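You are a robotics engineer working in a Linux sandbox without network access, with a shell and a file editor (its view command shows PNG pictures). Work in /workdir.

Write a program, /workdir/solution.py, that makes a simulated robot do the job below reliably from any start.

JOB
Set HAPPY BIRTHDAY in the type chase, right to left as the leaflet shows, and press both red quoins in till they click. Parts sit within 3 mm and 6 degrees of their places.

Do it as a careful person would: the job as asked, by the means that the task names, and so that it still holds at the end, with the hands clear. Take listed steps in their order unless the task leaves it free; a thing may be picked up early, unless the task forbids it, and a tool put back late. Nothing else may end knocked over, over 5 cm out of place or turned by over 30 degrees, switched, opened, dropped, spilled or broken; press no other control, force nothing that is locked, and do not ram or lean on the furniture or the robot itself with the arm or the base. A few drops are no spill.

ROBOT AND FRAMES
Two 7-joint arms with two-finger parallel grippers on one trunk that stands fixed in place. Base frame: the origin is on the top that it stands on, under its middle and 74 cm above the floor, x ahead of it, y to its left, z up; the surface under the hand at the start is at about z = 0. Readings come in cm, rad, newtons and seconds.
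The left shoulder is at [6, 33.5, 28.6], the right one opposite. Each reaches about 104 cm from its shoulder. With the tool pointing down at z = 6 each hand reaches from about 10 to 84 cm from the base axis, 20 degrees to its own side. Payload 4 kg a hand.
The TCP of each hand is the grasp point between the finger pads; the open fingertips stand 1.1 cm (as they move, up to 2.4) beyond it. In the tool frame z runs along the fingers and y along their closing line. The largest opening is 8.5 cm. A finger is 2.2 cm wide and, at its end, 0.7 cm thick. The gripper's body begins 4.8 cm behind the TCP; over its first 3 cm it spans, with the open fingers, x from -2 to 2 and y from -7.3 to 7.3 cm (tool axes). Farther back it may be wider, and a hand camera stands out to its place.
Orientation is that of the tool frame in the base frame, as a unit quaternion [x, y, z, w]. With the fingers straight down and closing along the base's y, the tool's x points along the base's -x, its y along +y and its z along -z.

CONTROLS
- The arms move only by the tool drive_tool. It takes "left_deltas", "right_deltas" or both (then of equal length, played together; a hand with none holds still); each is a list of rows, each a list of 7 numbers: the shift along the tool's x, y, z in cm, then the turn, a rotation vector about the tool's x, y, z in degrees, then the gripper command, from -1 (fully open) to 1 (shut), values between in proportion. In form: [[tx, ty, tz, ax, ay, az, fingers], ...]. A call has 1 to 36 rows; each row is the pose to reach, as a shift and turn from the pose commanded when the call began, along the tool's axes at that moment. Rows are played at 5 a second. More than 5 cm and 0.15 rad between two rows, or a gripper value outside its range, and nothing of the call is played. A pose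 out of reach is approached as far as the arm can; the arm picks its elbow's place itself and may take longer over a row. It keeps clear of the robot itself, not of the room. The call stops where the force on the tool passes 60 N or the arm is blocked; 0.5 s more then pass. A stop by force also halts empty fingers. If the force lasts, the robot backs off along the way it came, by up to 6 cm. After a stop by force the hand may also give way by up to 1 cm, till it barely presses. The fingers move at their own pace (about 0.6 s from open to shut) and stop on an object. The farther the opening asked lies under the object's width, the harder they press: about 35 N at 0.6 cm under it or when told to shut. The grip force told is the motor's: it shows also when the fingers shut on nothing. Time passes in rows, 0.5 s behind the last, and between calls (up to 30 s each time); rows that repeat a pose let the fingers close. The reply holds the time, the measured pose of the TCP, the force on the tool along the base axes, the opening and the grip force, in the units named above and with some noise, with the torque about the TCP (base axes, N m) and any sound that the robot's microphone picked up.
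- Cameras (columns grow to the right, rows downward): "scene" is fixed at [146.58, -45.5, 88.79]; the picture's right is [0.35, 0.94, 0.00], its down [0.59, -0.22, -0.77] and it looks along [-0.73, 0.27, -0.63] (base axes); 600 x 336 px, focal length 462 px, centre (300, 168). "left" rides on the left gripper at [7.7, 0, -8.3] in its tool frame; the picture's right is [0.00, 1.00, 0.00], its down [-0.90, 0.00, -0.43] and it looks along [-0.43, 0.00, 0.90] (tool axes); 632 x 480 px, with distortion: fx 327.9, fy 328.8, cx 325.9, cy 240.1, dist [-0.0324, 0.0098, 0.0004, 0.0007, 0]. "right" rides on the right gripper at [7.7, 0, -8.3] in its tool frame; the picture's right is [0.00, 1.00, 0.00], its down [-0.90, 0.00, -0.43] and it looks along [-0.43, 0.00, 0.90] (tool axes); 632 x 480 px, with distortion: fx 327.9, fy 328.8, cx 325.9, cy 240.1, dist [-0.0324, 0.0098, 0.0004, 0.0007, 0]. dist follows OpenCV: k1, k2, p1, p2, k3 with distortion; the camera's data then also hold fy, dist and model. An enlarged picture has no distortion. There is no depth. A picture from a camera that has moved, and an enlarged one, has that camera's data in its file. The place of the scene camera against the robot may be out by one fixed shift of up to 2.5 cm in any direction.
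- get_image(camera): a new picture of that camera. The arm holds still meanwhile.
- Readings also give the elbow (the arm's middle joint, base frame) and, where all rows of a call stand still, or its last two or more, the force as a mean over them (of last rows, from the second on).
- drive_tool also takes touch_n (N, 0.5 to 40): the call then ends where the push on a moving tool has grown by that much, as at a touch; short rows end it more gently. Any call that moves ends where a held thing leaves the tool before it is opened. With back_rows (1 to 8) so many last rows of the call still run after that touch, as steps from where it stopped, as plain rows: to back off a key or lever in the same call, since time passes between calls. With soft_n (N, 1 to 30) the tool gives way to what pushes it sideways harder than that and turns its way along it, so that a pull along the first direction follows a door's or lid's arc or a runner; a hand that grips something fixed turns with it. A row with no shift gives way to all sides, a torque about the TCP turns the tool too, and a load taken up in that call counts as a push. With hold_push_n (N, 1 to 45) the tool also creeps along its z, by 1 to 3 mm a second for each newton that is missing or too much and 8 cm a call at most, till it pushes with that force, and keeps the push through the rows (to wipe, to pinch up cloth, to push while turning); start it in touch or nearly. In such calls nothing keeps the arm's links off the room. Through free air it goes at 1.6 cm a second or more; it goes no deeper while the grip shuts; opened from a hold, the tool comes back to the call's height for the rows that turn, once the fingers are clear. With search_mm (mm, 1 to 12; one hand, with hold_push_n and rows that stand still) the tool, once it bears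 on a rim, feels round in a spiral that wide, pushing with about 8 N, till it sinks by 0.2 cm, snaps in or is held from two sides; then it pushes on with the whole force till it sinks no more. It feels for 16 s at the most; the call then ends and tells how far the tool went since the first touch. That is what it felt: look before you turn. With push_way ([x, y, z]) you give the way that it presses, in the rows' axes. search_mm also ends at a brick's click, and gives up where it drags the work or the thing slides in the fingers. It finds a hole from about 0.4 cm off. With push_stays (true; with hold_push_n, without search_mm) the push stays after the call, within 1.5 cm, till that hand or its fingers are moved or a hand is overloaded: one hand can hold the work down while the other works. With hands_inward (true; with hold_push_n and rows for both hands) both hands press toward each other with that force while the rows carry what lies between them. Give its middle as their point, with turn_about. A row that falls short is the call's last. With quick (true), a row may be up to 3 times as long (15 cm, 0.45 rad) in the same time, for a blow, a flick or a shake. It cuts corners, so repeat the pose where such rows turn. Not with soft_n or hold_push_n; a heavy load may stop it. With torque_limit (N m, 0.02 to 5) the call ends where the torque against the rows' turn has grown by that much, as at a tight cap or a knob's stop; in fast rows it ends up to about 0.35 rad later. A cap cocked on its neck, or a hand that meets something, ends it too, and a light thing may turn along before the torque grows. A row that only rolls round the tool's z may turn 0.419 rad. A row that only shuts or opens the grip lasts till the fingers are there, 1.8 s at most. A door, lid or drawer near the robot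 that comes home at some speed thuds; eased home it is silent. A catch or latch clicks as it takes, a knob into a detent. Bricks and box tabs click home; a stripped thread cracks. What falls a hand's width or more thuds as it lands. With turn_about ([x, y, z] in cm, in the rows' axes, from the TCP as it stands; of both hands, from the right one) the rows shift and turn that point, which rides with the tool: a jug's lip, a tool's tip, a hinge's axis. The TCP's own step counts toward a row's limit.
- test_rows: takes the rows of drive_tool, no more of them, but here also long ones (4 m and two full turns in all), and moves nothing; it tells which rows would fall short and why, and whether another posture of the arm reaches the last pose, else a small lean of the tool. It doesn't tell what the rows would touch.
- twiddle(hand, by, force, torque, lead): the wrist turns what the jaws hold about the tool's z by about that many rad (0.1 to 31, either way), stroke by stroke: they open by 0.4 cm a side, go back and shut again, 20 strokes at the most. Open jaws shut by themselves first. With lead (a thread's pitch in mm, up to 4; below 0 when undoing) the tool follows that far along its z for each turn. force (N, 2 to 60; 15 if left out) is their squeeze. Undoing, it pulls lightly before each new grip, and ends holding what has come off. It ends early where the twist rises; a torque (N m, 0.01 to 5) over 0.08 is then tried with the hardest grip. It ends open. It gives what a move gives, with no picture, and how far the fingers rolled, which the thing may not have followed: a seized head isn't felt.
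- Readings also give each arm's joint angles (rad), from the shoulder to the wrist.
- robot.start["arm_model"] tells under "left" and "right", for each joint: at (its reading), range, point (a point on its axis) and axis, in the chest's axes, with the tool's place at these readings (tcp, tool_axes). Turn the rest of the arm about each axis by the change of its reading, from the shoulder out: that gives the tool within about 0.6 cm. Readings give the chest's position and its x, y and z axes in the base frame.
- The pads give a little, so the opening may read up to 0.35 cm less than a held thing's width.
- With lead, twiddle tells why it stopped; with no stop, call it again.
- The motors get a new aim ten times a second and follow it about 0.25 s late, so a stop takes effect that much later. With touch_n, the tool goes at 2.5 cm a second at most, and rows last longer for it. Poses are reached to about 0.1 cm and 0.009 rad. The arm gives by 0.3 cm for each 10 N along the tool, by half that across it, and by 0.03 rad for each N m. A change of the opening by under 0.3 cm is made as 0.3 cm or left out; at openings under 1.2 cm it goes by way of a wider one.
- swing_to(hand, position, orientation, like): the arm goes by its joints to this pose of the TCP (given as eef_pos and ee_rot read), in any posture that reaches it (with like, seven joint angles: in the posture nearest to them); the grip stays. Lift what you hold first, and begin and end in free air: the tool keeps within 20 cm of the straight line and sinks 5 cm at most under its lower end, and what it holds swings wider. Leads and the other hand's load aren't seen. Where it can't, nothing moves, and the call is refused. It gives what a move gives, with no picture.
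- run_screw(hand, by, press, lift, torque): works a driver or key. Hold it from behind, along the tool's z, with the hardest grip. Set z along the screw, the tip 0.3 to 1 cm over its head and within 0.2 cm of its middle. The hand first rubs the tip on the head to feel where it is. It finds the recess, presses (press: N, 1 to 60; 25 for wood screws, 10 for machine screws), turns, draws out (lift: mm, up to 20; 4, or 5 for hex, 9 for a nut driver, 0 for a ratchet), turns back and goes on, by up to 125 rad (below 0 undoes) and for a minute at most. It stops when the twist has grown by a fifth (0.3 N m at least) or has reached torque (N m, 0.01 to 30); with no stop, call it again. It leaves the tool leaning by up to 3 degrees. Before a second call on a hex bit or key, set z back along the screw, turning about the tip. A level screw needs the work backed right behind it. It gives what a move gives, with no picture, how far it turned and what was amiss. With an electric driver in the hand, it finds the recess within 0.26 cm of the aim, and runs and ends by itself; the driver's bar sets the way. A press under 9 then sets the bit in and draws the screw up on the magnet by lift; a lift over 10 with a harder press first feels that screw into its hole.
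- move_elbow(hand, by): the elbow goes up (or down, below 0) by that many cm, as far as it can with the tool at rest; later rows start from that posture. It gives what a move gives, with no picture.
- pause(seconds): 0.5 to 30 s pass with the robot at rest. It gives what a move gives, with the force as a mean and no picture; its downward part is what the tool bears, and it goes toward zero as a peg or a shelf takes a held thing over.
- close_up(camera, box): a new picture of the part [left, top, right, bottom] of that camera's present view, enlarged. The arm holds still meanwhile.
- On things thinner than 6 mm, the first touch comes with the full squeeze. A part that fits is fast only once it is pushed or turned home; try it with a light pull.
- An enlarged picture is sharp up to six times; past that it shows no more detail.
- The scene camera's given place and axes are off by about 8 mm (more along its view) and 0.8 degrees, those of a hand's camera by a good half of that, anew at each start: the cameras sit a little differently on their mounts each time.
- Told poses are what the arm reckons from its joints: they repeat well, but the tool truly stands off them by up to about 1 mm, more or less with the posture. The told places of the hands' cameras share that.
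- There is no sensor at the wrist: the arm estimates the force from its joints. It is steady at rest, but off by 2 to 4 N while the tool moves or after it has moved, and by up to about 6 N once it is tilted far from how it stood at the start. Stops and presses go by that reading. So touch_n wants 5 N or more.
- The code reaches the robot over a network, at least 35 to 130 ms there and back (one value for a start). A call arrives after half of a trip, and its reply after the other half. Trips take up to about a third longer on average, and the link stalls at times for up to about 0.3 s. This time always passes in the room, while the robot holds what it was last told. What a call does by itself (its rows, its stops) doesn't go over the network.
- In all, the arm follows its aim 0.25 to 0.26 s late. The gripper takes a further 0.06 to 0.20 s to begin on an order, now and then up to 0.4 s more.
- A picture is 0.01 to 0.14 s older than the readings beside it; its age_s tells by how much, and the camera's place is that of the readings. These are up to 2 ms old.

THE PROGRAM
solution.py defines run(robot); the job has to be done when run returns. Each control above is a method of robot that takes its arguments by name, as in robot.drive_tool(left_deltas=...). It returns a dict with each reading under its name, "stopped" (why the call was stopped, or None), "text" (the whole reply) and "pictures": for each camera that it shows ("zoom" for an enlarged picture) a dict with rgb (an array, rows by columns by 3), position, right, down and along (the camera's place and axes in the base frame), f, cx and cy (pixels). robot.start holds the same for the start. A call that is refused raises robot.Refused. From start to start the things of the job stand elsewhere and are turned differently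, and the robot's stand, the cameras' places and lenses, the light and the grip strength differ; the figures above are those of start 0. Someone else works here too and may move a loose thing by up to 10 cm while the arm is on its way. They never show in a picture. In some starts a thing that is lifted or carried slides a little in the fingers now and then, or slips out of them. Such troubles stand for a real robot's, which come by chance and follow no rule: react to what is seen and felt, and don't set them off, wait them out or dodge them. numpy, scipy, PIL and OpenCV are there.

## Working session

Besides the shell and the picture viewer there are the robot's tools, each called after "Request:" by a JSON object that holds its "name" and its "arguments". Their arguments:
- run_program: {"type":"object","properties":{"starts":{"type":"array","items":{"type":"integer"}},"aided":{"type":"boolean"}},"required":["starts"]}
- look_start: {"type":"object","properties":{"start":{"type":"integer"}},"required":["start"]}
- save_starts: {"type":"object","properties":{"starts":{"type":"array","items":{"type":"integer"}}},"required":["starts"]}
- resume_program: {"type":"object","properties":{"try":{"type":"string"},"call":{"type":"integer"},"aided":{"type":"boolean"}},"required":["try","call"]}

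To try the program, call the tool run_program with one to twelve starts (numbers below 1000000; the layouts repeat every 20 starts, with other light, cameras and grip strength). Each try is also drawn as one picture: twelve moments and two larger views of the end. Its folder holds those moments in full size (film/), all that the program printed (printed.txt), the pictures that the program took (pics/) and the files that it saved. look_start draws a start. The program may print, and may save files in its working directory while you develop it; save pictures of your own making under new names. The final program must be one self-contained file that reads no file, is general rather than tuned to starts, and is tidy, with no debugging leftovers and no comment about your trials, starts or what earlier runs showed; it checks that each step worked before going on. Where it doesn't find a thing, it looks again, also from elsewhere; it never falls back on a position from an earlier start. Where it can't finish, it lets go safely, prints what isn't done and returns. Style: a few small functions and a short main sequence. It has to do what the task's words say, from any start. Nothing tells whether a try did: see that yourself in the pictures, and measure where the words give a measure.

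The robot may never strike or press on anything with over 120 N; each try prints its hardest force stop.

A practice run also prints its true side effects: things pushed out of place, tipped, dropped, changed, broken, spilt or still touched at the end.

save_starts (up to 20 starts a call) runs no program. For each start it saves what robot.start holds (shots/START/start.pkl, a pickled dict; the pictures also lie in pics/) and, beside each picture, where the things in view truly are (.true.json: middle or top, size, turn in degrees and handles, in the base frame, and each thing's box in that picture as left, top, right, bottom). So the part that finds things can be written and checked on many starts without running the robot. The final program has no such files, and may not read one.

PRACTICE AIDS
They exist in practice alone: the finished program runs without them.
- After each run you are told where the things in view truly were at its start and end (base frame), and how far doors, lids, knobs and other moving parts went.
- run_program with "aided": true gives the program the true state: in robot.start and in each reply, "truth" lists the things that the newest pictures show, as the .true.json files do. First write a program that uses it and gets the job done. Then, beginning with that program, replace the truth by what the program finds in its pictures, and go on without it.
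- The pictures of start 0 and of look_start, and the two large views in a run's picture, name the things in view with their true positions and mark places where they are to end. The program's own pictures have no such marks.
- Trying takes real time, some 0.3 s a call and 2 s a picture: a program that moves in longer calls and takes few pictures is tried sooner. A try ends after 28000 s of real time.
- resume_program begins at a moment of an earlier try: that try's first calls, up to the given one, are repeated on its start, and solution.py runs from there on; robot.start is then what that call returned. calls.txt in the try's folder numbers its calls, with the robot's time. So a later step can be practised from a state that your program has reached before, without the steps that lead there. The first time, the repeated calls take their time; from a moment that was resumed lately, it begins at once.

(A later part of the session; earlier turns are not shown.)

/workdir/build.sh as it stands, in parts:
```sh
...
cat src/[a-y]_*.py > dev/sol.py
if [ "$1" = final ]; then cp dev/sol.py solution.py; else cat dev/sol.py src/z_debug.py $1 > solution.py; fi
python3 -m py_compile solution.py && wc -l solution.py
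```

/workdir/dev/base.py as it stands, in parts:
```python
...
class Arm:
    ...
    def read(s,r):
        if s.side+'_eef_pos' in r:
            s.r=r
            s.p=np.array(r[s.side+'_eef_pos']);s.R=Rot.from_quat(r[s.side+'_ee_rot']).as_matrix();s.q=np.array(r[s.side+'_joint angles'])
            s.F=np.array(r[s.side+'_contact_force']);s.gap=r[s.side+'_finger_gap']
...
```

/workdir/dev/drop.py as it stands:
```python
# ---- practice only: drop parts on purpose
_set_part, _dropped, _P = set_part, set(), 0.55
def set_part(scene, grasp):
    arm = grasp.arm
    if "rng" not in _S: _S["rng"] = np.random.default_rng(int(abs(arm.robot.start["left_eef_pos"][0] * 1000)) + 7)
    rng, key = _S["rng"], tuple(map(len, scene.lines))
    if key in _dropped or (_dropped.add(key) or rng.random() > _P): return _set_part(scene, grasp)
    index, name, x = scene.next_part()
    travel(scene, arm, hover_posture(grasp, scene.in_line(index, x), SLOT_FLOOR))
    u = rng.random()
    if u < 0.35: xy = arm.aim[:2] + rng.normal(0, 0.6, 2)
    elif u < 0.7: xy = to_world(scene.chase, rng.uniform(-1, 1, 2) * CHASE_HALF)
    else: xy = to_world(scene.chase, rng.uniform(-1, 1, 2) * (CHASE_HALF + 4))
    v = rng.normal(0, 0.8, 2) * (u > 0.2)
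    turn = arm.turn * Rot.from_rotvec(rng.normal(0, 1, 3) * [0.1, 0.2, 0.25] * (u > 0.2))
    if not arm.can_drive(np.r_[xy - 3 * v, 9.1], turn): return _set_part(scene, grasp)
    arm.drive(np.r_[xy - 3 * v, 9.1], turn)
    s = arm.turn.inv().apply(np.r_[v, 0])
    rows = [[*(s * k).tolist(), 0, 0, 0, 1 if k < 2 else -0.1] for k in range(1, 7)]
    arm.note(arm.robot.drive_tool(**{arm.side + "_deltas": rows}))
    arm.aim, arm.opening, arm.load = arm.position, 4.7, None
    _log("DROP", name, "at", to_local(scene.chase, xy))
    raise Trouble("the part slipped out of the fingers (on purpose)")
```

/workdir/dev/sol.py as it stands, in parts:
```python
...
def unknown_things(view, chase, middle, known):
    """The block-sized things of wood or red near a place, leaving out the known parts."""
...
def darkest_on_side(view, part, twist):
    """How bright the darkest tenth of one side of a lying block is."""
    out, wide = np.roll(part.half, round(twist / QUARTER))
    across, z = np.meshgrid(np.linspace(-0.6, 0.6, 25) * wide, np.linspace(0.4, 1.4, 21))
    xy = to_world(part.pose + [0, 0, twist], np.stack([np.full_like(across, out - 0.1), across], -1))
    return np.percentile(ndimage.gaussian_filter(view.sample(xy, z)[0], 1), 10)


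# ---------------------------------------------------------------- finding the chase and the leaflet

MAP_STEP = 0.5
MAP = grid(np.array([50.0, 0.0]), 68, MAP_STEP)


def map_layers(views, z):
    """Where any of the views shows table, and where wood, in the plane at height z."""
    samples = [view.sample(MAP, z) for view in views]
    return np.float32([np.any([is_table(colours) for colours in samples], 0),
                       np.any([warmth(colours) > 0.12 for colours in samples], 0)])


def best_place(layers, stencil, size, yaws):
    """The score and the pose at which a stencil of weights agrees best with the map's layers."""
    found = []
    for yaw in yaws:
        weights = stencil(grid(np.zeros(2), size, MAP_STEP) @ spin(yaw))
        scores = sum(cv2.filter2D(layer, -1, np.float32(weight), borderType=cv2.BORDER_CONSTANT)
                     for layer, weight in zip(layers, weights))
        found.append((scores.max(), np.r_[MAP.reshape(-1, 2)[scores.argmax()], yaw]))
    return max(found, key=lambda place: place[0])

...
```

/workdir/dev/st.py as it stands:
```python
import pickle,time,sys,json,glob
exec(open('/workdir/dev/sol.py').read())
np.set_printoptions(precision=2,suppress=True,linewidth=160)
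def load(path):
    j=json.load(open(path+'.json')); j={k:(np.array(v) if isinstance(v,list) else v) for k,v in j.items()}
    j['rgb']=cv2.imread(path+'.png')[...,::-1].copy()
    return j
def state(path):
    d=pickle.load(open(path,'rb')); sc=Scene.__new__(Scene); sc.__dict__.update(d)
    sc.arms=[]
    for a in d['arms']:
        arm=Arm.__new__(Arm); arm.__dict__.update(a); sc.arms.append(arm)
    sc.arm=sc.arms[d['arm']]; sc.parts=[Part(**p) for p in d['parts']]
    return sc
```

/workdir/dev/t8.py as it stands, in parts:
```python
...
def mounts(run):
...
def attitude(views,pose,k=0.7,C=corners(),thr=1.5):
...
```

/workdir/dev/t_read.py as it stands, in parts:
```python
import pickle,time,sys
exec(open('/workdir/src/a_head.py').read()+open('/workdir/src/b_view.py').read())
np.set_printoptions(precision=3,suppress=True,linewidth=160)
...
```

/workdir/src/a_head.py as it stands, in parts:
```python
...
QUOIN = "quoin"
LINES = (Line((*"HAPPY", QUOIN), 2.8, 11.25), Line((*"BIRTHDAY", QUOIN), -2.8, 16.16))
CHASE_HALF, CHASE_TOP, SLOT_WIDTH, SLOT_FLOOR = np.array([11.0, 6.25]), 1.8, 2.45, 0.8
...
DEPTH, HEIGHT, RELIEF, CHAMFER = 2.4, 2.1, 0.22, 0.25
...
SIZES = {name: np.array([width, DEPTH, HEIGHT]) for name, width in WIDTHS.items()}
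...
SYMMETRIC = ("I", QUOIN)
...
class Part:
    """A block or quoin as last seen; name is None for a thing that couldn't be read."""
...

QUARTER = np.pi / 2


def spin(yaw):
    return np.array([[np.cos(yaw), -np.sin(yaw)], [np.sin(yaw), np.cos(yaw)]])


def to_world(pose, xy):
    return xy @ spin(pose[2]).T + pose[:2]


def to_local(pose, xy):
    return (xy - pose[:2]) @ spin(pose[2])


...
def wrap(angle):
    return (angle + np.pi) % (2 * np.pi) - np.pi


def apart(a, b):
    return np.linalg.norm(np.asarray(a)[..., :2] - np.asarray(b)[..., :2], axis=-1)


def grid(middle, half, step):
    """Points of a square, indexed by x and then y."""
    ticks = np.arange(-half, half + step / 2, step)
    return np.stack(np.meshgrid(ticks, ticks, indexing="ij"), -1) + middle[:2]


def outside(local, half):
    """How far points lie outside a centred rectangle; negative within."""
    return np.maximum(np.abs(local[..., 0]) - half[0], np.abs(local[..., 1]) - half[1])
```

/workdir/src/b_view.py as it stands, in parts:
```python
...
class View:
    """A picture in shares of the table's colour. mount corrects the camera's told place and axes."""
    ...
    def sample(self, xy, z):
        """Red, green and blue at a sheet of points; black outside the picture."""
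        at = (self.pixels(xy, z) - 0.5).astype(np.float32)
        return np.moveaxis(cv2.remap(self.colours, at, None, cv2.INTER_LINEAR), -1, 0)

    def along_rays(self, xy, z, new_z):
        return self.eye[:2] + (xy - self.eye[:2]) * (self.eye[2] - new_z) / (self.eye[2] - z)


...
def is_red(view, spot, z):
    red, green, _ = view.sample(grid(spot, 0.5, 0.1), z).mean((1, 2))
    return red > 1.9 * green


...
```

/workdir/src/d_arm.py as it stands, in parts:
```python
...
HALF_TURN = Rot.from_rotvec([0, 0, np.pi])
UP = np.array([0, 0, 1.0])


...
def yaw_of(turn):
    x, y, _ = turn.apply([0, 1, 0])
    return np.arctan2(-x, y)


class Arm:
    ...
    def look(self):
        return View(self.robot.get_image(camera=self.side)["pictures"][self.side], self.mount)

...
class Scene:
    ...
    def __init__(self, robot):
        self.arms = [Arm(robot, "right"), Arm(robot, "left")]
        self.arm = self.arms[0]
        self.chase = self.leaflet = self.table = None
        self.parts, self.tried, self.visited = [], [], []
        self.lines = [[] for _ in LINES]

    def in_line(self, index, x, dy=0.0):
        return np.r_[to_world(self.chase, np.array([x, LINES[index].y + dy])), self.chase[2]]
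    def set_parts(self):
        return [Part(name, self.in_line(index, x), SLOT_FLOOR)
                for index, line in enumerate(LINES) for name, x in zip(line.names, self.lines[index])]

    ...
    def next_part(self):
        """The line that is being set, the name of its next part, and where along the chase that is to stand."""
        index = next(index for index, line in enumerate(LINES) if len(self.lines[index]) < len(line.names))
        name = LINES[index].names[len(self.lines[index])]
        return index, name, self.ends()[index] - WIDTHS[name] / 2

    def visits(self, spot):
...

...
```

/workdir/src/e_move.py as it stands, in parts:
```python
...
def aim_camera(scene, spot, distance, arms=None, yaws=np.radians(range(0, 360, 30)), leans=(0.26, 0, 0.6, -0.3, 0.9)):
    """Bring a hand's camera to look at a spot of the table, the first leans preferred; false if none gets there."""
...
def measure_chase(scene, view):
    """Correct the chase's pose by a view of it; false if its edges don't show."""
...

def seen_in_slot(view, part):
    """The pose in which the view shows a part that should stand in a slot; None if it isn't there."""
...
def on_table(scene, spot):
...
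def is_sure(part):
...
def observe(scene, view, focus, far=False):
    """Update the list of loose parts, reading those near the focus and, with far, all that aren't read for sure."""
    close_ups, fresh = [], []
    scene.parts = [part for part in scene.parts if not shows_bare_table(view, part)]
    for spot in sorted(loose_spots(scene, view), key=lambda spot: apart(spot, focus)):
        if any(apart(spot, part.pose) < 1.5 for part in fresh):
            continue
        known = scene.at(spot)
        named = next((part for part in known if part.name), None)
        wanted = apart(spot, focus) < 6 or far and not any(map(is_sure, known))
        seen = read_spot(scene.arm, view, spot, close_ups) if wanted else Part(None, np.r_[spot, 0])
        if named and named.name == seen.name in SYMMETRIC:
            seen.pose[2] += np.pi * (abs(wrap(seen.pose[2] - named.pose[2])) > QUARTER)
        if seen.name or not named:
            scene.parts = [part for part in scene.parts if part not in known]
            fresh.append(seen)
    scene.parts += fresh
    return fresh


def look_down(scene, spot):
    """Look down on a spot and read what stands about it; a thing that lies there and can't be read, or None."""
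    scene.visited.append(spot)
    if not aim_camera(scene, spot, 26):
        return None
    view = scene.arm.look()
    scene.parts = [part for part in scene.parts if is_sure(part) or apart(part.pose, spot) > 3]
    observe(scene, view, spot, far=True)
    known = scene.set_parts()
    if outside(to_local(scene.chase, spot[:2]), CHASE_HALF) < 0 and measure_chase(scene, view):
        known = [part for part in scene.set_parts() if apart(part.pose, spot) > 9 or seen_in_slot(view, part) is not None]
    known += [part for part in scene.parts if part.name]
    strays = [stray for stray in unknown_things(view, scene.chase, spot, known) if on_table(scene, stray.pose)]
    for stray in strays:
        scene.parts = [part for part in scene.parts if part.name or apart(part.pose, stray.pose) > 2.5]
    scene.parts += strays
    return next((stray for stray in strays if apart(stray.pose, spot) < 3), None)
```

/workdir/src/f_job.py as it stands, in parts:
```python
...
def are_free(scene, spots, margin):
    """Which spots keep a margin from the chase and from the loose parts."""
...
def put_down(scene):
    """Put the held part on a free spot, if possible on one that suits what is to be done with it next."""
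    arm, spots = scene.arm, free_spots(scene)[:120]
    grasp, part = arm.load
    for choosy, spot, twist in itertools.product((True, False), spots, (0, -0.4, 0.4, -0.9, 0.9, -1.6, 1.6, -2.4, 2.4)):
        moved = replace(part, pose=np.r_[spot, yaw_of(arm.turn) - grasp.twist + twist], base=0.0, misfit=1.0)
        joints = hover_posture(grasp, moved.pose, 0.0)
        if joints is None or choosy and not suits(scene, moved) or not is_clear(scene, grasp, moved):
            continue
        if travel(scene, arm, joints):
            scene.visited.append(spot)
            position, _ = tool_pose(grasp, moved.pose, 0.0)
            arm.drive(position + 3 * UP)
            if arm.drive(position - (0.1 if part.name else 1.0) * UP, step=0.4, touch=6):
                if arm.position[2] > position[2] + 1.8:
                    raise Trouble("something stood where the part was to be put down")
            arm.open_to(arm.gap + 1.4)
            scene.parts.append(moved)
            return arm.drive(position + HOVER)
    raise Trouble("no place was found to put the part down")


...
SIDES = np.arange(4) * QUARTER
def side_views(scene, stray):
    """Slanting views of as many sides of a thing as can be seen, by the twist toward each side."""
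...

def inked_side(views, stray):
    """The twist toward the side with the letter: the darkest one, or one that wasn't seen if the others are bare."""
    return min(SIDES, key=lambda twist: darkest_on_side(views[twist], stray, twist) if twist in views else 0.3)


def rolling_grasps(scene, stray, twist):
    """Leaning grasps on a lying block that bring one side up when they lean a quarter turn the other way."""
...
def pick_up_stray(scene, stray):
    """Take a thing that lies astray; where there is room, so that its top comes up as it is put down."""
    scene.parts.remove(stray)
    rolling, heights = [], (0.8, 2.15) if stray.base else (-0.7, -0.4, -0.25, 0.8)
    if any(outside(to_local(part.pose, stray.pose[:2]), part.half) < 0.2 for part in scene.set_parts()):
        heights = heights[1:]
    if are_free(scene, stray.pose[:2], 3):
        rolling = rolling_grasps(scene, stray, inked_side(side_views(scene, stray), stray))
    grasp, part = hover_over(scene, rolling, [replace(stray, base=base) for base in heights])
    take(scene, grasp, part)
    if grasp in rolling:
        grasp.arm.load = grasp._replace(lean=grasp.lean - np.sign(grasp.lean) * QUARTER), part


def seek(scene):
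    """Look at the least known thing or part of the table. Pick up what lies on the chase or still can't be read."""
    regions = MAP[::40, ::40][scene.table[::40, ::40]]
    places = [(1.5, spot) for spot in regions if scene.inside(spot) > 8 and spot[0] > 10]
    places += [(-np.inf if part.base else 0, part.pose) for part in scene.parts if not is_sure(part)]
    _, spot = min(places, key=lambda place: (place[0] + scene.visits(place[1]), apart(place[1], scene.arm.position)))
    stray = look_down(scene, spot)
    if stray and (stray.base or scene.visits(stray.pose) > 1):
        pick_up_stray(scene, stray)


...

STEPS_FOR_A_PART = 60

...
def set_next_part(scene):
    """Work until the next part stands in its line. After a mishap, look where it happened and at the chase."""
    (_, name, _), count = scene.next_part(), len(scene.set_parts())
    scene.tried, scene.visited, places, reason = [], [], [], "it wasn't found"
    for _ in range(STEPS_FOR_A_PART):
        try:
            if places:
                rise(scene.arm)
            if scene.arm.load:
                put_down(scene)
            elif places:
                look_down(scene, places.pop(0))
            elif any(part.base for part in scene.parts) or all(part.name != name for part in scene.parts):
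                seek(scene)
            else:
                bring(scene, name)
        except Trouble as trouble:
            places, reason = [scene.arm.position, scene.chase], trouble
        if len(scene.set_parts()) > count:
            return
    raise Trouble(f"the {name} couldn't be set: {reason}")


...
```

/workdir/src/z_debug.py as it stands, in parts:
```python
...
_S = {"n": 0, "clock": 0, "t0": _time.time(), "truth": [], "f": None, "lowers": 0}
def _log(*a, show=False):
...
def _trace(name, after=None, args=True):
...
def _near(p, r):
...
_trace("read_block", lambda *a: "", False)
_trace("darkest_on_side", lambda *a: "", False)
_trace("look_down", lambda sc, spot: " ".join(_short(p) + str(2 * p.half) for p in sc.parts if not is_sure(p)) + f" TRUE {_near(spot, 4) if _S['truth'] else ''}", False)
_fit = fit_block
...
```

```bash
cd /workdir && cat > dev/t9.py <<'EOF'
__name__='x'
exec(open('/workdir/dev/t8.py').read())
S=[]
for run,t,pose,ps in pickle.load(open('dev/qsets.pkl','rb')):
    M=mounts(run.strip('/')); views=[View(load(p),M[p.split('_')[-1]]) for p in ps]
    S.append((views,pose,attitude(views,pose)[0][0]))
def score(**kw):
    out=[];best=[]
    for views,pose,true in S:
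        for vs in (views,views[:2]):
            r=dict(attitude(vs,pose,**kw)); b=r.pop(true); out.append(min(r.values())/b); best.append(b)
    return np.round([min(out),np.median(out),np.mean(best)],3), np.round(np.sort(out)[:5],2)
def C2(inset,high,bev,hx=1,hy=1.2):
    return np.array([(x*(hx-i),y*(hy-i),z) for x in(-1,1) for y in(-1,1) for i,z in((bev,1),(0,1-bev),(0,high-1),(inset,-1))])
for kw in [dict(k=k) for k in(0,.4,.55,.85)]+[dict(thr=t) for t in(1.2,1.35,1.8)]: print(kw,score(**kw))
for a in [(.3,.4,.08),(.3,.4,.14),(.25,.4,.1),(.35,.4,.1),(.3,.5,.1),(.3,.6,.1),(.35,.6,.1),(.3,.3,.1)]: print(a,score(C=C2(*a)))
EOF
python3 dev/t9.py
```

```text
{'k': 0} (array([0.66, 1.56, 0.07]), array([0.66, 0.7 , 0.72, 0.74, 0.84]))
{'k': 0.4} (array([0.85, 1.52, 0.06]), array([0.85, 0.85, 0.91, 0.93, 1.03]))
{'k': 0.55} (array([0.94, 1.49, 0.05]), array([0.94, 0.99, 1.01, 1.06, 1.13]))
{'k': 0.85} (array([0.95, 1.34, 0.05]), array([0.95, 1.06, 1.15, 1.17, 1.17]))
{'thr': 1.2} (array([1.  , 1.45, 0.05]), array([1.  , 1.05, 1.08, 1.13, 1.25]))
{'thr': 1.35} (array([1.02, 1.45, 0.05]), array([1.02, 1.07, 1.13, 1.21, 1.21]))
{'thr': 1.8} (array([1.03, 1.33, 0.05]), array([1.03, 1.06, 1.15, 1.18, 1.19]))
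(0.3, 0.4, 0.08) (array([1.02, 1.44, 0.05]), array([1.02, 1.07, 1.12, 1.19, 1.26]))
(0.3, 0.4, 0.14) (array([1.02, 1.37, 0.05]), array([1.02, 1.07, 1.1 , 1.15, 1.21]))
(0.25, 0.4, 0.1) (array([1.13, 1.5 , 0.04]), array([1.13, 1.23, 1.25, 1.26, 1.31]))
(0.35, 0.4, 0.1) (array([0.93, 1.31, 0.05]), array([0.93, 0.96, 1.  , 1.06, 1.22]))
(0.3, 0.5, 0.1) (array([1.14, 1.55, 0.04]), array([1.14, 1.24, 1.25, 1.29, 1.3 ]))
(0.3, 0.6, 0.1) (array([1.14, 1.57, 0.05]), array([1.14, 1.16, 1.24, 1.26, 1.28]))
(0.35, 0.6, 0.1) (array([1.12, 1.51, 0.05]), array([1.12, 1.19, 1.2 , 1.23, 1.26]))
(0.3, 0.3, 0.1) (array([0.96, 1.21, 0.06]), array([0.97, 0.99, 1.04, 1.08, 1.15]))
```

```bash
cd /workdir && sed -i '/^for kw in/,$d' dev/t9.py && cat >> dev/t9.py <<'EOF'
for a in [(.25,.5,.08),(.2,.5,.08),(.2,.4,.08),(.25,.6,.08),(.25,.5,0),(.25,.5,.08,1,1.17),(.25,.5,.08,.97,1.17),(.25,.5,.08,1.02,1.2)]:
    for k in (.7,.85,1): print(a,k,score(C=C2(*a),k=k,thr=1.4))
EOF
python3 dev/t9.py
```

```text
(0.25, 0.5, 0.08) 0.7 (array([1.14, 1.53, 0.04]), array([1.14, 1.22, 1.23, 1.29, 1.29]))
(0.25, 0.5, 0.08) 0.85 (array([1.21, 1.46, 0.04]), array([1.21, 1.21, 1.23, 1.28, 1.35]))
(0.25, 0.5, 0.08) 1 (array([1.06, 1.46, 0.04]), array([1.06, 1.14, 1.14, 1.2 , 1.26]))
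(0.2, 0.5, 0.08) 0.7 (array([1.08, 1.4 , 0.04]), array([1.08, 1.13, 1.14, 1.14, 1.15]))
(0.2, 0.5, 0.08) 0.85 (array([1.06, 1.33, 0.04]), array([1.06, 1.06, 1.15, 1.17, 1.2 ]))
(0.2, 0.5, 0.08) 1 (array([1.01, 1.33, 0.04]), array([1.01, 1.01, 1.12, 1.12, 1.18]))
(0.2, 0.4, 0.08) 0.7 (array([1.13, 1.44, 0.04]), array([1.13, 1.2 , 1.23, 1.28, 1.29]))
(0.2, 0.4, 0.08) 0.85 (array([1.15, 1.41, 0.04]), array([1.15, 1.26, 1.26, 1.27, 1.28]))
(0.2, 0.4, 0.08) 1 (array([1.01, 1.43, 0.04]), array([1.01, 1.14, 1.22, 1.22, 1.22]))
(0.25, 0.6, 0.08) 0.7 (array([1.09, 1.43, 0.05]), array([1.09, 1.13, 1.13, 1.15, 1.16]))
(0.25, 0.6, 0.08) 0.85 (array([1.02, 1.32, 0.04]), array([1.02, 1.02, 1.2 , 1.22, 1.22]))
(0.25, 0.6, 0.08) 1 (array([0.94, 1.27, 0.04]), array([0.94, 0.94, 1.13, 1.15, 1.17]))
(0.25, 0.5, 0) 0.7 (array([1.09, 1.43, 0.05]), array([1.09, 1.17, 1.22, 1.22, 1.23]))
(0.25, 0.5, 0) 0.85 (array([1.11, 1.35, 0.04]), array([1.11, 1.11, 1.18, 1.26, 1.29]))
(0.25, 0.5, 0) 1 (array([1.03, 1.31, 0.04]), array([1.03, 1.03, 1.06, 1.13, 1.17]))
(0.25, 0.5, 0.08, 1, 1.17) 0.7 (array([1.12, 1.65, 0.04]), array([1.12, 1.2 , 1.21, 1.32, 1.41]))
(0.25, 0.5, 0.08, 1, 1.17) 0.85 (array([1.26, 1.6 , 0.04]), array([1.26, 1.31, 1.31, 1.32, 1.34]))
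(0.25, 0.5, 0.08, 1, 1.17) 1 (array([1.08, 1.58, 0.04]), array([1.08, 1.2 , 1.2 , 1.23, 1.26]))
(0.25, 0.5, 0.08, 0.97, 1.17) 0.7 (array([1.12, 1.68, 0.04]), array([1.12, 1.2 , 1.2 , 1.32, 1.33]))
(0.25, 0.5, 0.08, 0.97, 1.17) 0.85 (array([1.31, 1.62, 0.04]), array([1.31, 1.31, 1.32, 1.34, 1.36]))
(0.25, 0.5, 0.08, 0.97, 1.17) 1 (array([1.13, 1.62, 0.03]), array([1.13, 1.2 , 1.2 , 1.26, 1.27]))
(0.25, 0.5, 0.08, 1.02, 1.2) 0.7 (array([1.14, 1.49, 0.04]), array([1.14, 1.22, 1.22, 1.23, 1.25]))
(0.25, 0.5, 0.08, 1.02, 1.2) 0.85 (array([1.19, 1.43, 0.04]), array([1.19, 1.19, 1.21, 1.21, 1.34]))
(0.25, 0.5, 0.08, 1.02, 1.2) 1 (array([1.04, 1.43, 0.04]), array([1.04, 1.12, 1.12, 1.18, 1.2 ]))
```

```bash
cd /workdir && python3 - <<'EOF'
def sub(p,a,b):
    s=open(p).read(); assert s.count(a)==1,(p,a,s.count(a)); open(p,'w').write(s.replace(a,b))
sub('src/a_head.py','QUARTER = np.pi / 2\n','QUARTER, UP = np.pi / 2, np.array([0, 0, 1.0])\n')
sub('src/d_arm.py','UP = np.array([0, 0, 1.0])\n','')
sub('src/b_view.py','''    return np.percentile(ndimage.gaussian_filter(view.sample(xy, z)[0], 1), 10)
''','''    return np.percentile(ndimage.gaussian_filter(view.sample(xy, z)[0], 1), 10)


def quoin_attitude(views, pose):
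    """How a quoin lies, judged by the way its tapered foot shapes its outlines in the views."""
    half, ways, xy = SIZES[QUOIN] / 2, spin(np.radians(range(0, 360, 10)))[0], grid(pose, 3.2, 0.04)
    corners = [(x * (half[0] - inset), y * (half[1] - inset), z) for x in (-1, 1) for y in (-1, 1)
               for inset, z in ((0.08, 1), (0, 0.92), (0, -0.5), (CHAMFER, -1))]
    outlines = []
    for view in views:
        red, green, _ = view.sample(xy, half[2])
        pieces, _ = ndimage.label(ndimage.binary_opening(red > 1.4 * green, iterations=3))
        outlines.append((xy[pieces == pieces[len(xy) // 2, len(xy) // 2]] @ ways).max(0))

    def errors(pose, turn):
        points = turn.apply(corners)
        ground, z = to_world(pose, points[:, :2]), points[:, 2:] - points[:, 2].min()
        misses = np.array([(view.along_rays(ground, z, half[2]) @ ways).max(0) for view in views]) - outlines
        misses -= 0.85 * misses @ np.linalg.pinv(ways) @ ways
        return (misses - misses.mean()).ravel()

    fits = [(least_squares(errors, pose, args=(turn,), max_nfev=6), turn) for turn in Rot.create_group("O")]
    fit, turn = min(fits, key=lambda pair: pair[0].cost)
    return Rot.from_euler("z", fit.x[2]) * turn
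''')
sub('src/d_arm.py','''        self.lines = [[] for _ in LINES]
''','''        self.lines = [[] for _ in LINES]
        self.doubts_quoins = False
''')
sub('src/e_move.py','''        if named and named.name == seen.name in SYMMETRIC:
            seen.pose[2] += np.pi * (abs(wrap(seen.pose[2] - named.pose[2])) > QUARTER)
''','''        if named and named.name == seen.name in SYMMETRIC:
            seen.pose[2] += np.pi * (abs(wrap(seen.pose[2] - named.pose[2])) > QUARTER)
        elif seen.name == QUOIN and scene.doubts_quoins:
            seen.name = None
''')
s=open('src/e_move.py').read()
i=s.index('def look_down')
s=s[:i]+'''def covers(thing, part):
    return outside(to_local(part.pose, thing.pose[:2]), part.half) < 0.2


def look_down(scene, spot):
    """Look down on a spot and read what stands about it; a thing that lies there and can't be read, or None.

    The letter set last no longer counts as set if it doesn't show in its place and nothing lies on it.
    """
    scene.visited.append(spot)
    if not aim_camera(scene, spot, 26):
        return None
    view, in_chase, unseen = scene.arm.look(), scene.set_parts(), []
    scene.parts = [part for part in scene.parts if is_sure(part) or apart(part.pose, spot) > 3]
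    observe(scene, view, spot, far=True)
    if outside(to_local(scene.chase, spot[:2]), CHASE_HALF) < 0 and measure_chase(scene, view):
        unseen = [part for part in in_chase if apart(part.pose, spot) < 9 and seen_in_slot(view, part) is None]
    known = [part for part in in_chase + scene.parts if part.name and part not in unseen]
    strays = [stray for stray in unknown_things(view, scene.chase, spot, known) if on_table(scene, stray.pose)]
    for stray in strays:
        scene.parts = [part for part in scene.parts if part.name or apart(part.pose, stray.pose) > 2.5]
    scene.parts += strays
    for last in set(unseen) & set(in_chase[-1:]):
        if last.name != QUOIN and (scene.visits(last.pose) > 5 or not any(covers(stray, last) for stray in strays)):
            scene.lines[scene.next_part()[0]].pop()
    return next((stray for stray in strays if apart(stray.pose, spot) < 3), None)
'''
open('src/e_move.py','w').write(s)

sub('src/f_job.py','''def inked_side(views, stray):
    """The twist toward the side with the letter: the darkest one, or one that wasn't seen if the others are bare."""
    return min(SIDES, key=lambda twist: darkest_on_side(views[twist], stray, twist) if twist in views else 0.3)
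''','''def inked_side(views, stray):
    """The twist toward the side with the letter: the darkest one, or one that wasn't seen if the others are bare."""
    return min(SIDES, key=lambda twist: darkest_on_side(views[twist], stray, twist) if twist in views else 0.36)
''')
sub('src/f_job.py','''    scene.parts.remove(stray)
    rolling, heights = [], (0.8, 2.15) if stray.base else (-0.7, -0.4, -0.25, 0.8)
    if any(outside(to_local(part.pose, stray.pose[:2]), part.half) < 0.2 for part in scene.set_parts()):
        heights = heights[1:]
    if are_free(scene, stray.pose[:2], 3):
        rolling = rolling_grasps(scene, stray, inked_side(side_views(scene, stray), stray))
    grasp, part''','''    scene.parts.remove(stray)
    rolling, heights = [], (0.8, 2.15) if stray.base else (-0.7, -0.4, -0.25, 0.8)
    if any(covers(stray, part) for part in scene.set_parts()):
        heights = heights[1:]
    views = side_views(scene, stray) if are_free(scene, stray.pose[:2], 3) else {}
    if len(views) > 1 and all(is_red(view, stray.pose, HEIGHT / 2) for view in views.values()):
        turn = quoin_attitude(views.values(), stray.pose)
        x, y, z = turn.apply(UP)
        if z > 0.5:
            return scene.parts.append(Part(QUOIN, np.r_[stray.pose[:2], yaw_of(turn)], misfit=0.0))
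        rolling = rolling_grasps(scene, stray, QUARTER * round((np.arctan2(y, x) - stray.pose[2]) / QUARTER))
    elif len(views) > 1:
        rolling = rolling_grasps(scene, stray, inked_side(views, stray))
    grasp, part''')
sub('src/f_job.py','''    _, spot = min(places, key=lambda place: (place[0] + scene.visits(place[1]), apart(place[1], scene.arm.position)))
''','''    _, spot = min(places, key=lambda place: place[0] + scene.visits(place[1]) + apart(place[1], scene.arm.position) / 25)
''')
sub('src/f_job.py','''places += [(-np.inf if part.base else 0, part.pose)''','''places += [(-100 * part.base, part.pose)''')
sub('src/f_job.py','''places = [(1.5, spot) for spot''','''places = [(2.5, spot) for spot''')
sub('src/f_job.py','''    (_, name, _), count = scene.next_part(), len(scene.set_parts())
    scene.tried, scene.visited, places, reason = [], [], [], "it wasn't found"
    for _ in range(STEPS_FOR_A_PART):
        try:
''','''    count = len(scene.set_parts())
    scene.tried, scene.visited, places, reason = [], [], [], "it wasn't found"
    for _ in range(STEPS_FOR_A_PART):
        _, name, _ = scene.next_part()
        try:
''')
sub('src/f_job.py','''            places, reason = [scene.arm.position, scene.chase], trouble
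''','''            places, reason = [scene.arm.position, scene.chase], trouble
            scene.doubts_quoins |= name == QUOIN
''')
sub('src/f_job.py','''            scene.parts.append(moved)
''','''            scene.parts.append(replace(moved, name=None) if grasp.direct else moved)
''')
sub('src/f_job.py','STEPS_FOR_A_PART = 60','STEPS_FOR_A_PART = 80')
sub('src/z_debug.py','''_trace("darkest_on_side", lambda *a: "", False)
''','''def _side(view, part, twist):
    out, wide = np.roll(part.half, round(twist / QUARTER))
    across, z = np.meshgrid(np.linspace(-0.6, 0.6, 25) * wide, np.linspace(0.4, 1.4, 21))
    xy = to_world(part.pose + [0, 0, twist], np.stack([np.full_like(across, out - 0.1), across], -1))
    r, g, b = ndimage.gaussian_filter(view.sample(xy, z), (0, 1, 1))
    return f"tw {np.degrees(twist):.0f} 2r-b {np.percentile(2 * r - b, 10):.2f} r-b {np.percentile(r - b, 10):.2f} ratio {np.percentile(r, 10) / np.percentile(r, 90):.2f}"
_trace("darkest_on_side", _side, False)
_qa = quoin_attitude
def quoin_attitude(views, pose):
    r = _qa(views, pose); _log("ATTITUDE", len(views), r.apply(UP), _near(pose, 3) if _S["truth"] else ""); return r
''')
EOF
./build.sh dev/drop.py; sed -i 's/^_set_part, _dropped, _P = set_part, set(), 0.55/_set_part, _dropped, _P = set_part, set(), 0.45\n_S["cap"] = 2400/' dev/drop.py; sed -i 's/rng.random() > _P): return/rng.random() > (0.9 if scene.next_part()[1] in (QUOIN, "I") else _P)): return/' dev/drop.py; ./build.sh dev/drop.py
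```

```text
1297 solution.py
1298 solution.pyTraceback (most recent call last):
  File "<stdin>", line 5, in <module>
  File "<stdin>", line 2, in sub
AssertionError: ('src/b_view.py', '    return np.percentile(ndimage.gaussian_filter(view.sample(xy, z)[0], 1), 10)\n', 0)
```

```bash
cd /workdir && grep -n "darkest_on_side" src/*.py | head -3; cat > dev/sub.py <<'EOF'
def sub(p,a,b):
    p='/workdir/'+p; s=open(p).read(); assert s.count(a)==1,(p,a,s.count(a)); open(p,'w').write(s.replace(a,b))
EOF
python3 - <<'EOF'
exec(open('dev/sub.py').read())
sub('src/c_find.py','''    return np.percentile(ndimage.gaussian_filter(view.sample(xy, z)[0], 1), 10)
''','''    return np.percentile(ndimage.gaussian_filter(view.sample(xy, z)[0], 1), 10)


def quoin_attitude(views, pose):
    """How a quoin lies, judged by the way its tapered foot shapes its outlines in the views."""
    half, ways, xy = SIZES[QUOIN] / 2, spin(np.radians(range(0, 360, 10)))[0], grid(pose, 3.2, 0.04)
    corners = [(x * (half[0] - inset), y * (half[1] - inset), z) for x in (-1, 1) for y in (-1, 1)
               for inset, z in ((0.08, 1), (0, 0.92), (0, -0.5), (CHAMFER, -1))]
    outlines = []
    for view in views:
        red, green, _ = view.sample(xy, half[2])
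        pieces, _ = ndimage.label(ndimage.binary_opening(red > 1.4 * green, iterations=3))
        outlines.append((xy[pieces == pieces[len(xy) // 2, len(xy) // 2]] @ ways).max(0))

    def errors(pose, turn):
        points = turn.apply(corners)
        ground, z = to_world(pose, points[:, :2]), points[:, 2:] - points[:, 2].min()
        misses = np.array([(view.along_rays(ground, z, half[2]) @ ways).max(0) for view in views]) - outlines
        misses -= 0.85 * misses @ np.linalg.pinv(ways) @ ways
        return (misses - misses.mean()).ravel()

    fits = [(least_squares(errors, pose, args=(turn,), max_nfev=6), turn) for turn in Rot.create_group("O")]
    fit, turn = min(fits, key=lambda pair: pair[0].cost)
    return Rot.from_euler("z", fit.x[2]) * turn
''')
sub('src/d_arm.py','''        self.lines = [[] for _ in LINES]
''','''        self.lines = [[] for _ in LINES]
        self.doubts_quoins = False
''')
sub('src/e_move.py','''        if named and named.name == seen.name in SYMMETRIC:
            seen.pose[2] += np.pi * (abs(wrap(seen.pose[2] - named.pose[2])) > QUARTER)
''','''        if named and named.name == seen.name in SYMMETRIC:
            seen.pose[2] += np.pi * (abs(wrap(seen.pose[2] - named.pose[2])) > QUARTER)
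        elif seen.name == QUOIN and scene.doubts_quoins:
            seen.name = None
''')
s=open('src/e_move.py').read()
i=s.index('def look_down')
s=s[:i]+'''def covers(thing, part):
    return outside(to_local(part.pose, thing.pose[:2]), part.half) < 0.2


def look_down(scene, spot):
    """Look down on a spot and read what stands about it; a thing that lies there and can't be read, or None.

    The letter set last no longer counts as set if it doesn't show in its place and nothing lies on it.
    """
    scene.visited.append(spot)
    if not aim_camera(scene, spot, 26):
        return None
    view, in_chase, unseen = scene.arm.look(), scene.set_parts(), []
    scene.parts = [part for part in scene.parts if is_sure(part) or apart(part.pose, spot) > 3]
    observe(scene, view, spot, far=True)
    if outside(to_local(scene.chase, spot[:2]), CHASE_HALF) < 0 and measure_chase(scene, view):
        in_chase = scene.set_parts()
        unseen = [part for part in in_chase if apart(part.pose, spot) < 9 and seen_in_slot(view, part) is None]
    known = [part for part in in_chase + scene.parts if part.name and part not in unseen]
    strays = [stray for stray in unknown_things(view, scene.chase, spot, known) if on_table(scene, stray.pose)]
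    for stray in strays:
        scene.parts = [part for part in scene.parts if part.name or apart(part.pose, stray.pose) > 2.5]
    scene.parts += strays
    for last in set(unseen) & set(in_chase[-1:]):
        if last.name != QUOIN and (scene.visits(last.pose) > 5 or not any(covers(stray, last) for stray in strays)):
            scene.lines[scene.next_part()[0]].pop()
    return next((stray for stray in strays if apart(stray.pose, spot) < 3), None)
'''
open('src/e_move.py','w').write(s)

sub('src/f_job.py','''if twist in views else 0.3)''','''if twist in views else 0.36)''')
sub('src/f_job.py','''    if any(outside(to_local(part.pose, stray.pose[:2]), part.half) < 0.2 for part in scene.set_parts()):
        heights = heights[1:]
    if are_free(scene, stray.pose[:2], 3):
        rolling = rolling_grasps(scene, stray, inked_side(side_views(scene, stray), stray))
    grasp, part''','''    if any(covers(stray, part) for part in scene.set_parts()):
        heights = heights[1:]
    views = side_views(scene, stray) if are_free(scene, stray.pose[:2], 3) else {}
    if len(views) > 1 and all(is_red(view, stray.pose, HEIGHT / 2) for view in views.values()):
        turn = quoin_attitude(views.values(), stray.pose)
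        x, y, z = turn.apply(UP)
        if z > 0.5:
            return scene.parts.append(Part(QUOIN, np.r_[stray.pose[:2], yaw_of(turn)], misfit=0.0))
        rolling = rolling_grasps(scene, stray, QUARTER * round((np.arctan2(y, x) - stray.pose[2]) / QUARTER))
    elif len(views) > 1:
        rolling = rolling_grasps(scene, stray, inked_side(views, stray))
    grasp, part''')
sub('src/f_job.py','''    _, spot = min(places, key=lambda place: (place[0] + scene.visits(place[1]), apart(place[1], scene.arm.position)))
''','''    _, spot = min(places, key=lambda place: place[0] + scene.visits(place[1]) + apart(place[1], scene.arm.position) / 25)
''')
sub('src/f_job.py','''places += [(-np.inf if part.base else 0, part.pose)''','''places += [(-100 * part.base, part.pose)''')
sub('src/f_job.py','''places = [(1.5, spot) for spot''','''places = [(2.5, spot) for spot''')
sub('src/f_job.py','''    (_, name, _), count = scene.next_part(), len(scene.set_parts())
    scene.tried, scene.visited, places, reason = [], [], [], "it wasn't found"
    for _ in range(STEPS_FOR_A_PART):
        try:
''','''    count = len(scene.set_parts())
    scene.tried, scene.visited, places, reason = [], [], [], "it wasn't found"
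    for _ in range(STEPS_FOR_A_PART):
        _, name, _ = scene.next_part()
        try:
''')
sub('src/f_job.py','''            places, reason = [scene.arm.position, scene.chase], trouble
''','''            places, reason = [scene.arm.position, scene.chase], trouble
            scene.doubts_quoins |= name == QUOIN
''')
sub('src/f_job.py','''            scene.parts.append(moved)
''','''            scene.parts.append(replace(moved, name=None) if grasp.direct else moved)
''')
sub('src/f_job.py','STEPS_FOR_A_PART = 60','STEPS_FOR_A_PART = 80')
sub('src/z_debug.py','''_trace("darkest_on_side", lambda *a: "", False)
''','''def _side(view, part, twist):
    out, wide = np.roll(part.half, round(twist / QUARTER))
    across, z = np.meshgrid(np.linspace(-0.6, 0.6, 25) * wide, np.linspace(0.4, 1.4, 21))
    xy = to_world(part.pose + [0, 0, twist], np.stack([np.full_like(across, out - 0.1), across], -1))
    r, g, b = ndimage.gaussian_filter(view.sample(xy, z), (0, 1, 1))
    return f"tw {np.degrees(twist):.0f} 2r-b {np.percentile(2 * r - b, 10):.2f} r-b {np.percentile(r - b, 10):.2f} ratio {np.percentile(r, 10) / np.percentile(r, 90):.2f}"
_trace("darkest_on_side", _side, False)
_qa = quoin_attitude
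def quoin_attitude(views, pose):
    r = _qa(views, pose); _log("ATTITUDE", len(views), r.apply(UP), _near(pose, 3) if _S["truth"] else ""); return r
''')
EOF
./build.sh dev/drop.py; head -4 dev/drop.py; grep -n "_P)" dev/drop.py
cat > dev/t9.py <<'EOF'
__name__='x'
exec(open('/workdir/dev/t8.py').read())
for run,t,pose,ps in pickle.load(open('dev/qsets.pkl','rb')):
    M=mounts(run.strip('/')); views=[View(load(p),M[p.split('_')[-1]]) for p in ps]
    r=quoin_attitude(views,pose); print(t[-12:],(Rot.from_euler('z',-pose[2])*r).apply(UP),np.degrees(yaw_of(r)))
EOF
python3 dev/t9.py
```

```text
src/c_find.py:54:def darkest_on_side(view, part, twist):
src/f_job.py:167:    return min(SIDES, key=lambda twist: darkest_on_side(views[twist], stray, twist) if twist in views else 0.3)
src/z_debug.py:74:_trace("darkest_on_side", lambda *a: "", False)
1352 solution.py

# ---- practice only: drop parts on purpose
_set_part, _dropped, _P = set_part, set(), 0.45
_S["cap"] = 2400
9:    if key in _dropped or (_dropped.add(key) or rng.random() > (0.9 if scene.next_part()[1] in (QUOIN, "I") else _P)): return _set_part(scene, grasp)
, 37.0, 90)] [-1.  0.  0.] -142.72317576760688
143.0, 180)] [ 0.  0. -1.] 36.99798803019941
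, 37.0, 90)] [ 1.   -0.01  0.  ] -143.19393987258016
 -26.0, 90)] [-1. -0.  0.] 153.9695378419995
, -78.0, 0)] [0. 0. 1.] 102.89574625809122
 -78.0, 90)] [-1.   -0.01  0.  ] -77.07258214616246
 -84.0, 90)] [-1.    0.01  0.  ] -84.21036172904442
119.0, 180)] [ 0.  0. -1.] 118.1873396991457
 -58.0, 90)] [1.   0.01 0.  ] -60.71209600585996
, -1.0, 90)] [-1.    0.01  0.  ] -2.2848218370887
, 37.0, 90)] [-1.  0.  0.] -142.7375376182845
[] [ 0.  0. -1.] 36.68465156070292
 -84.0, 90)] [-1.    0.02  0.  ] -84.5430635042335
```

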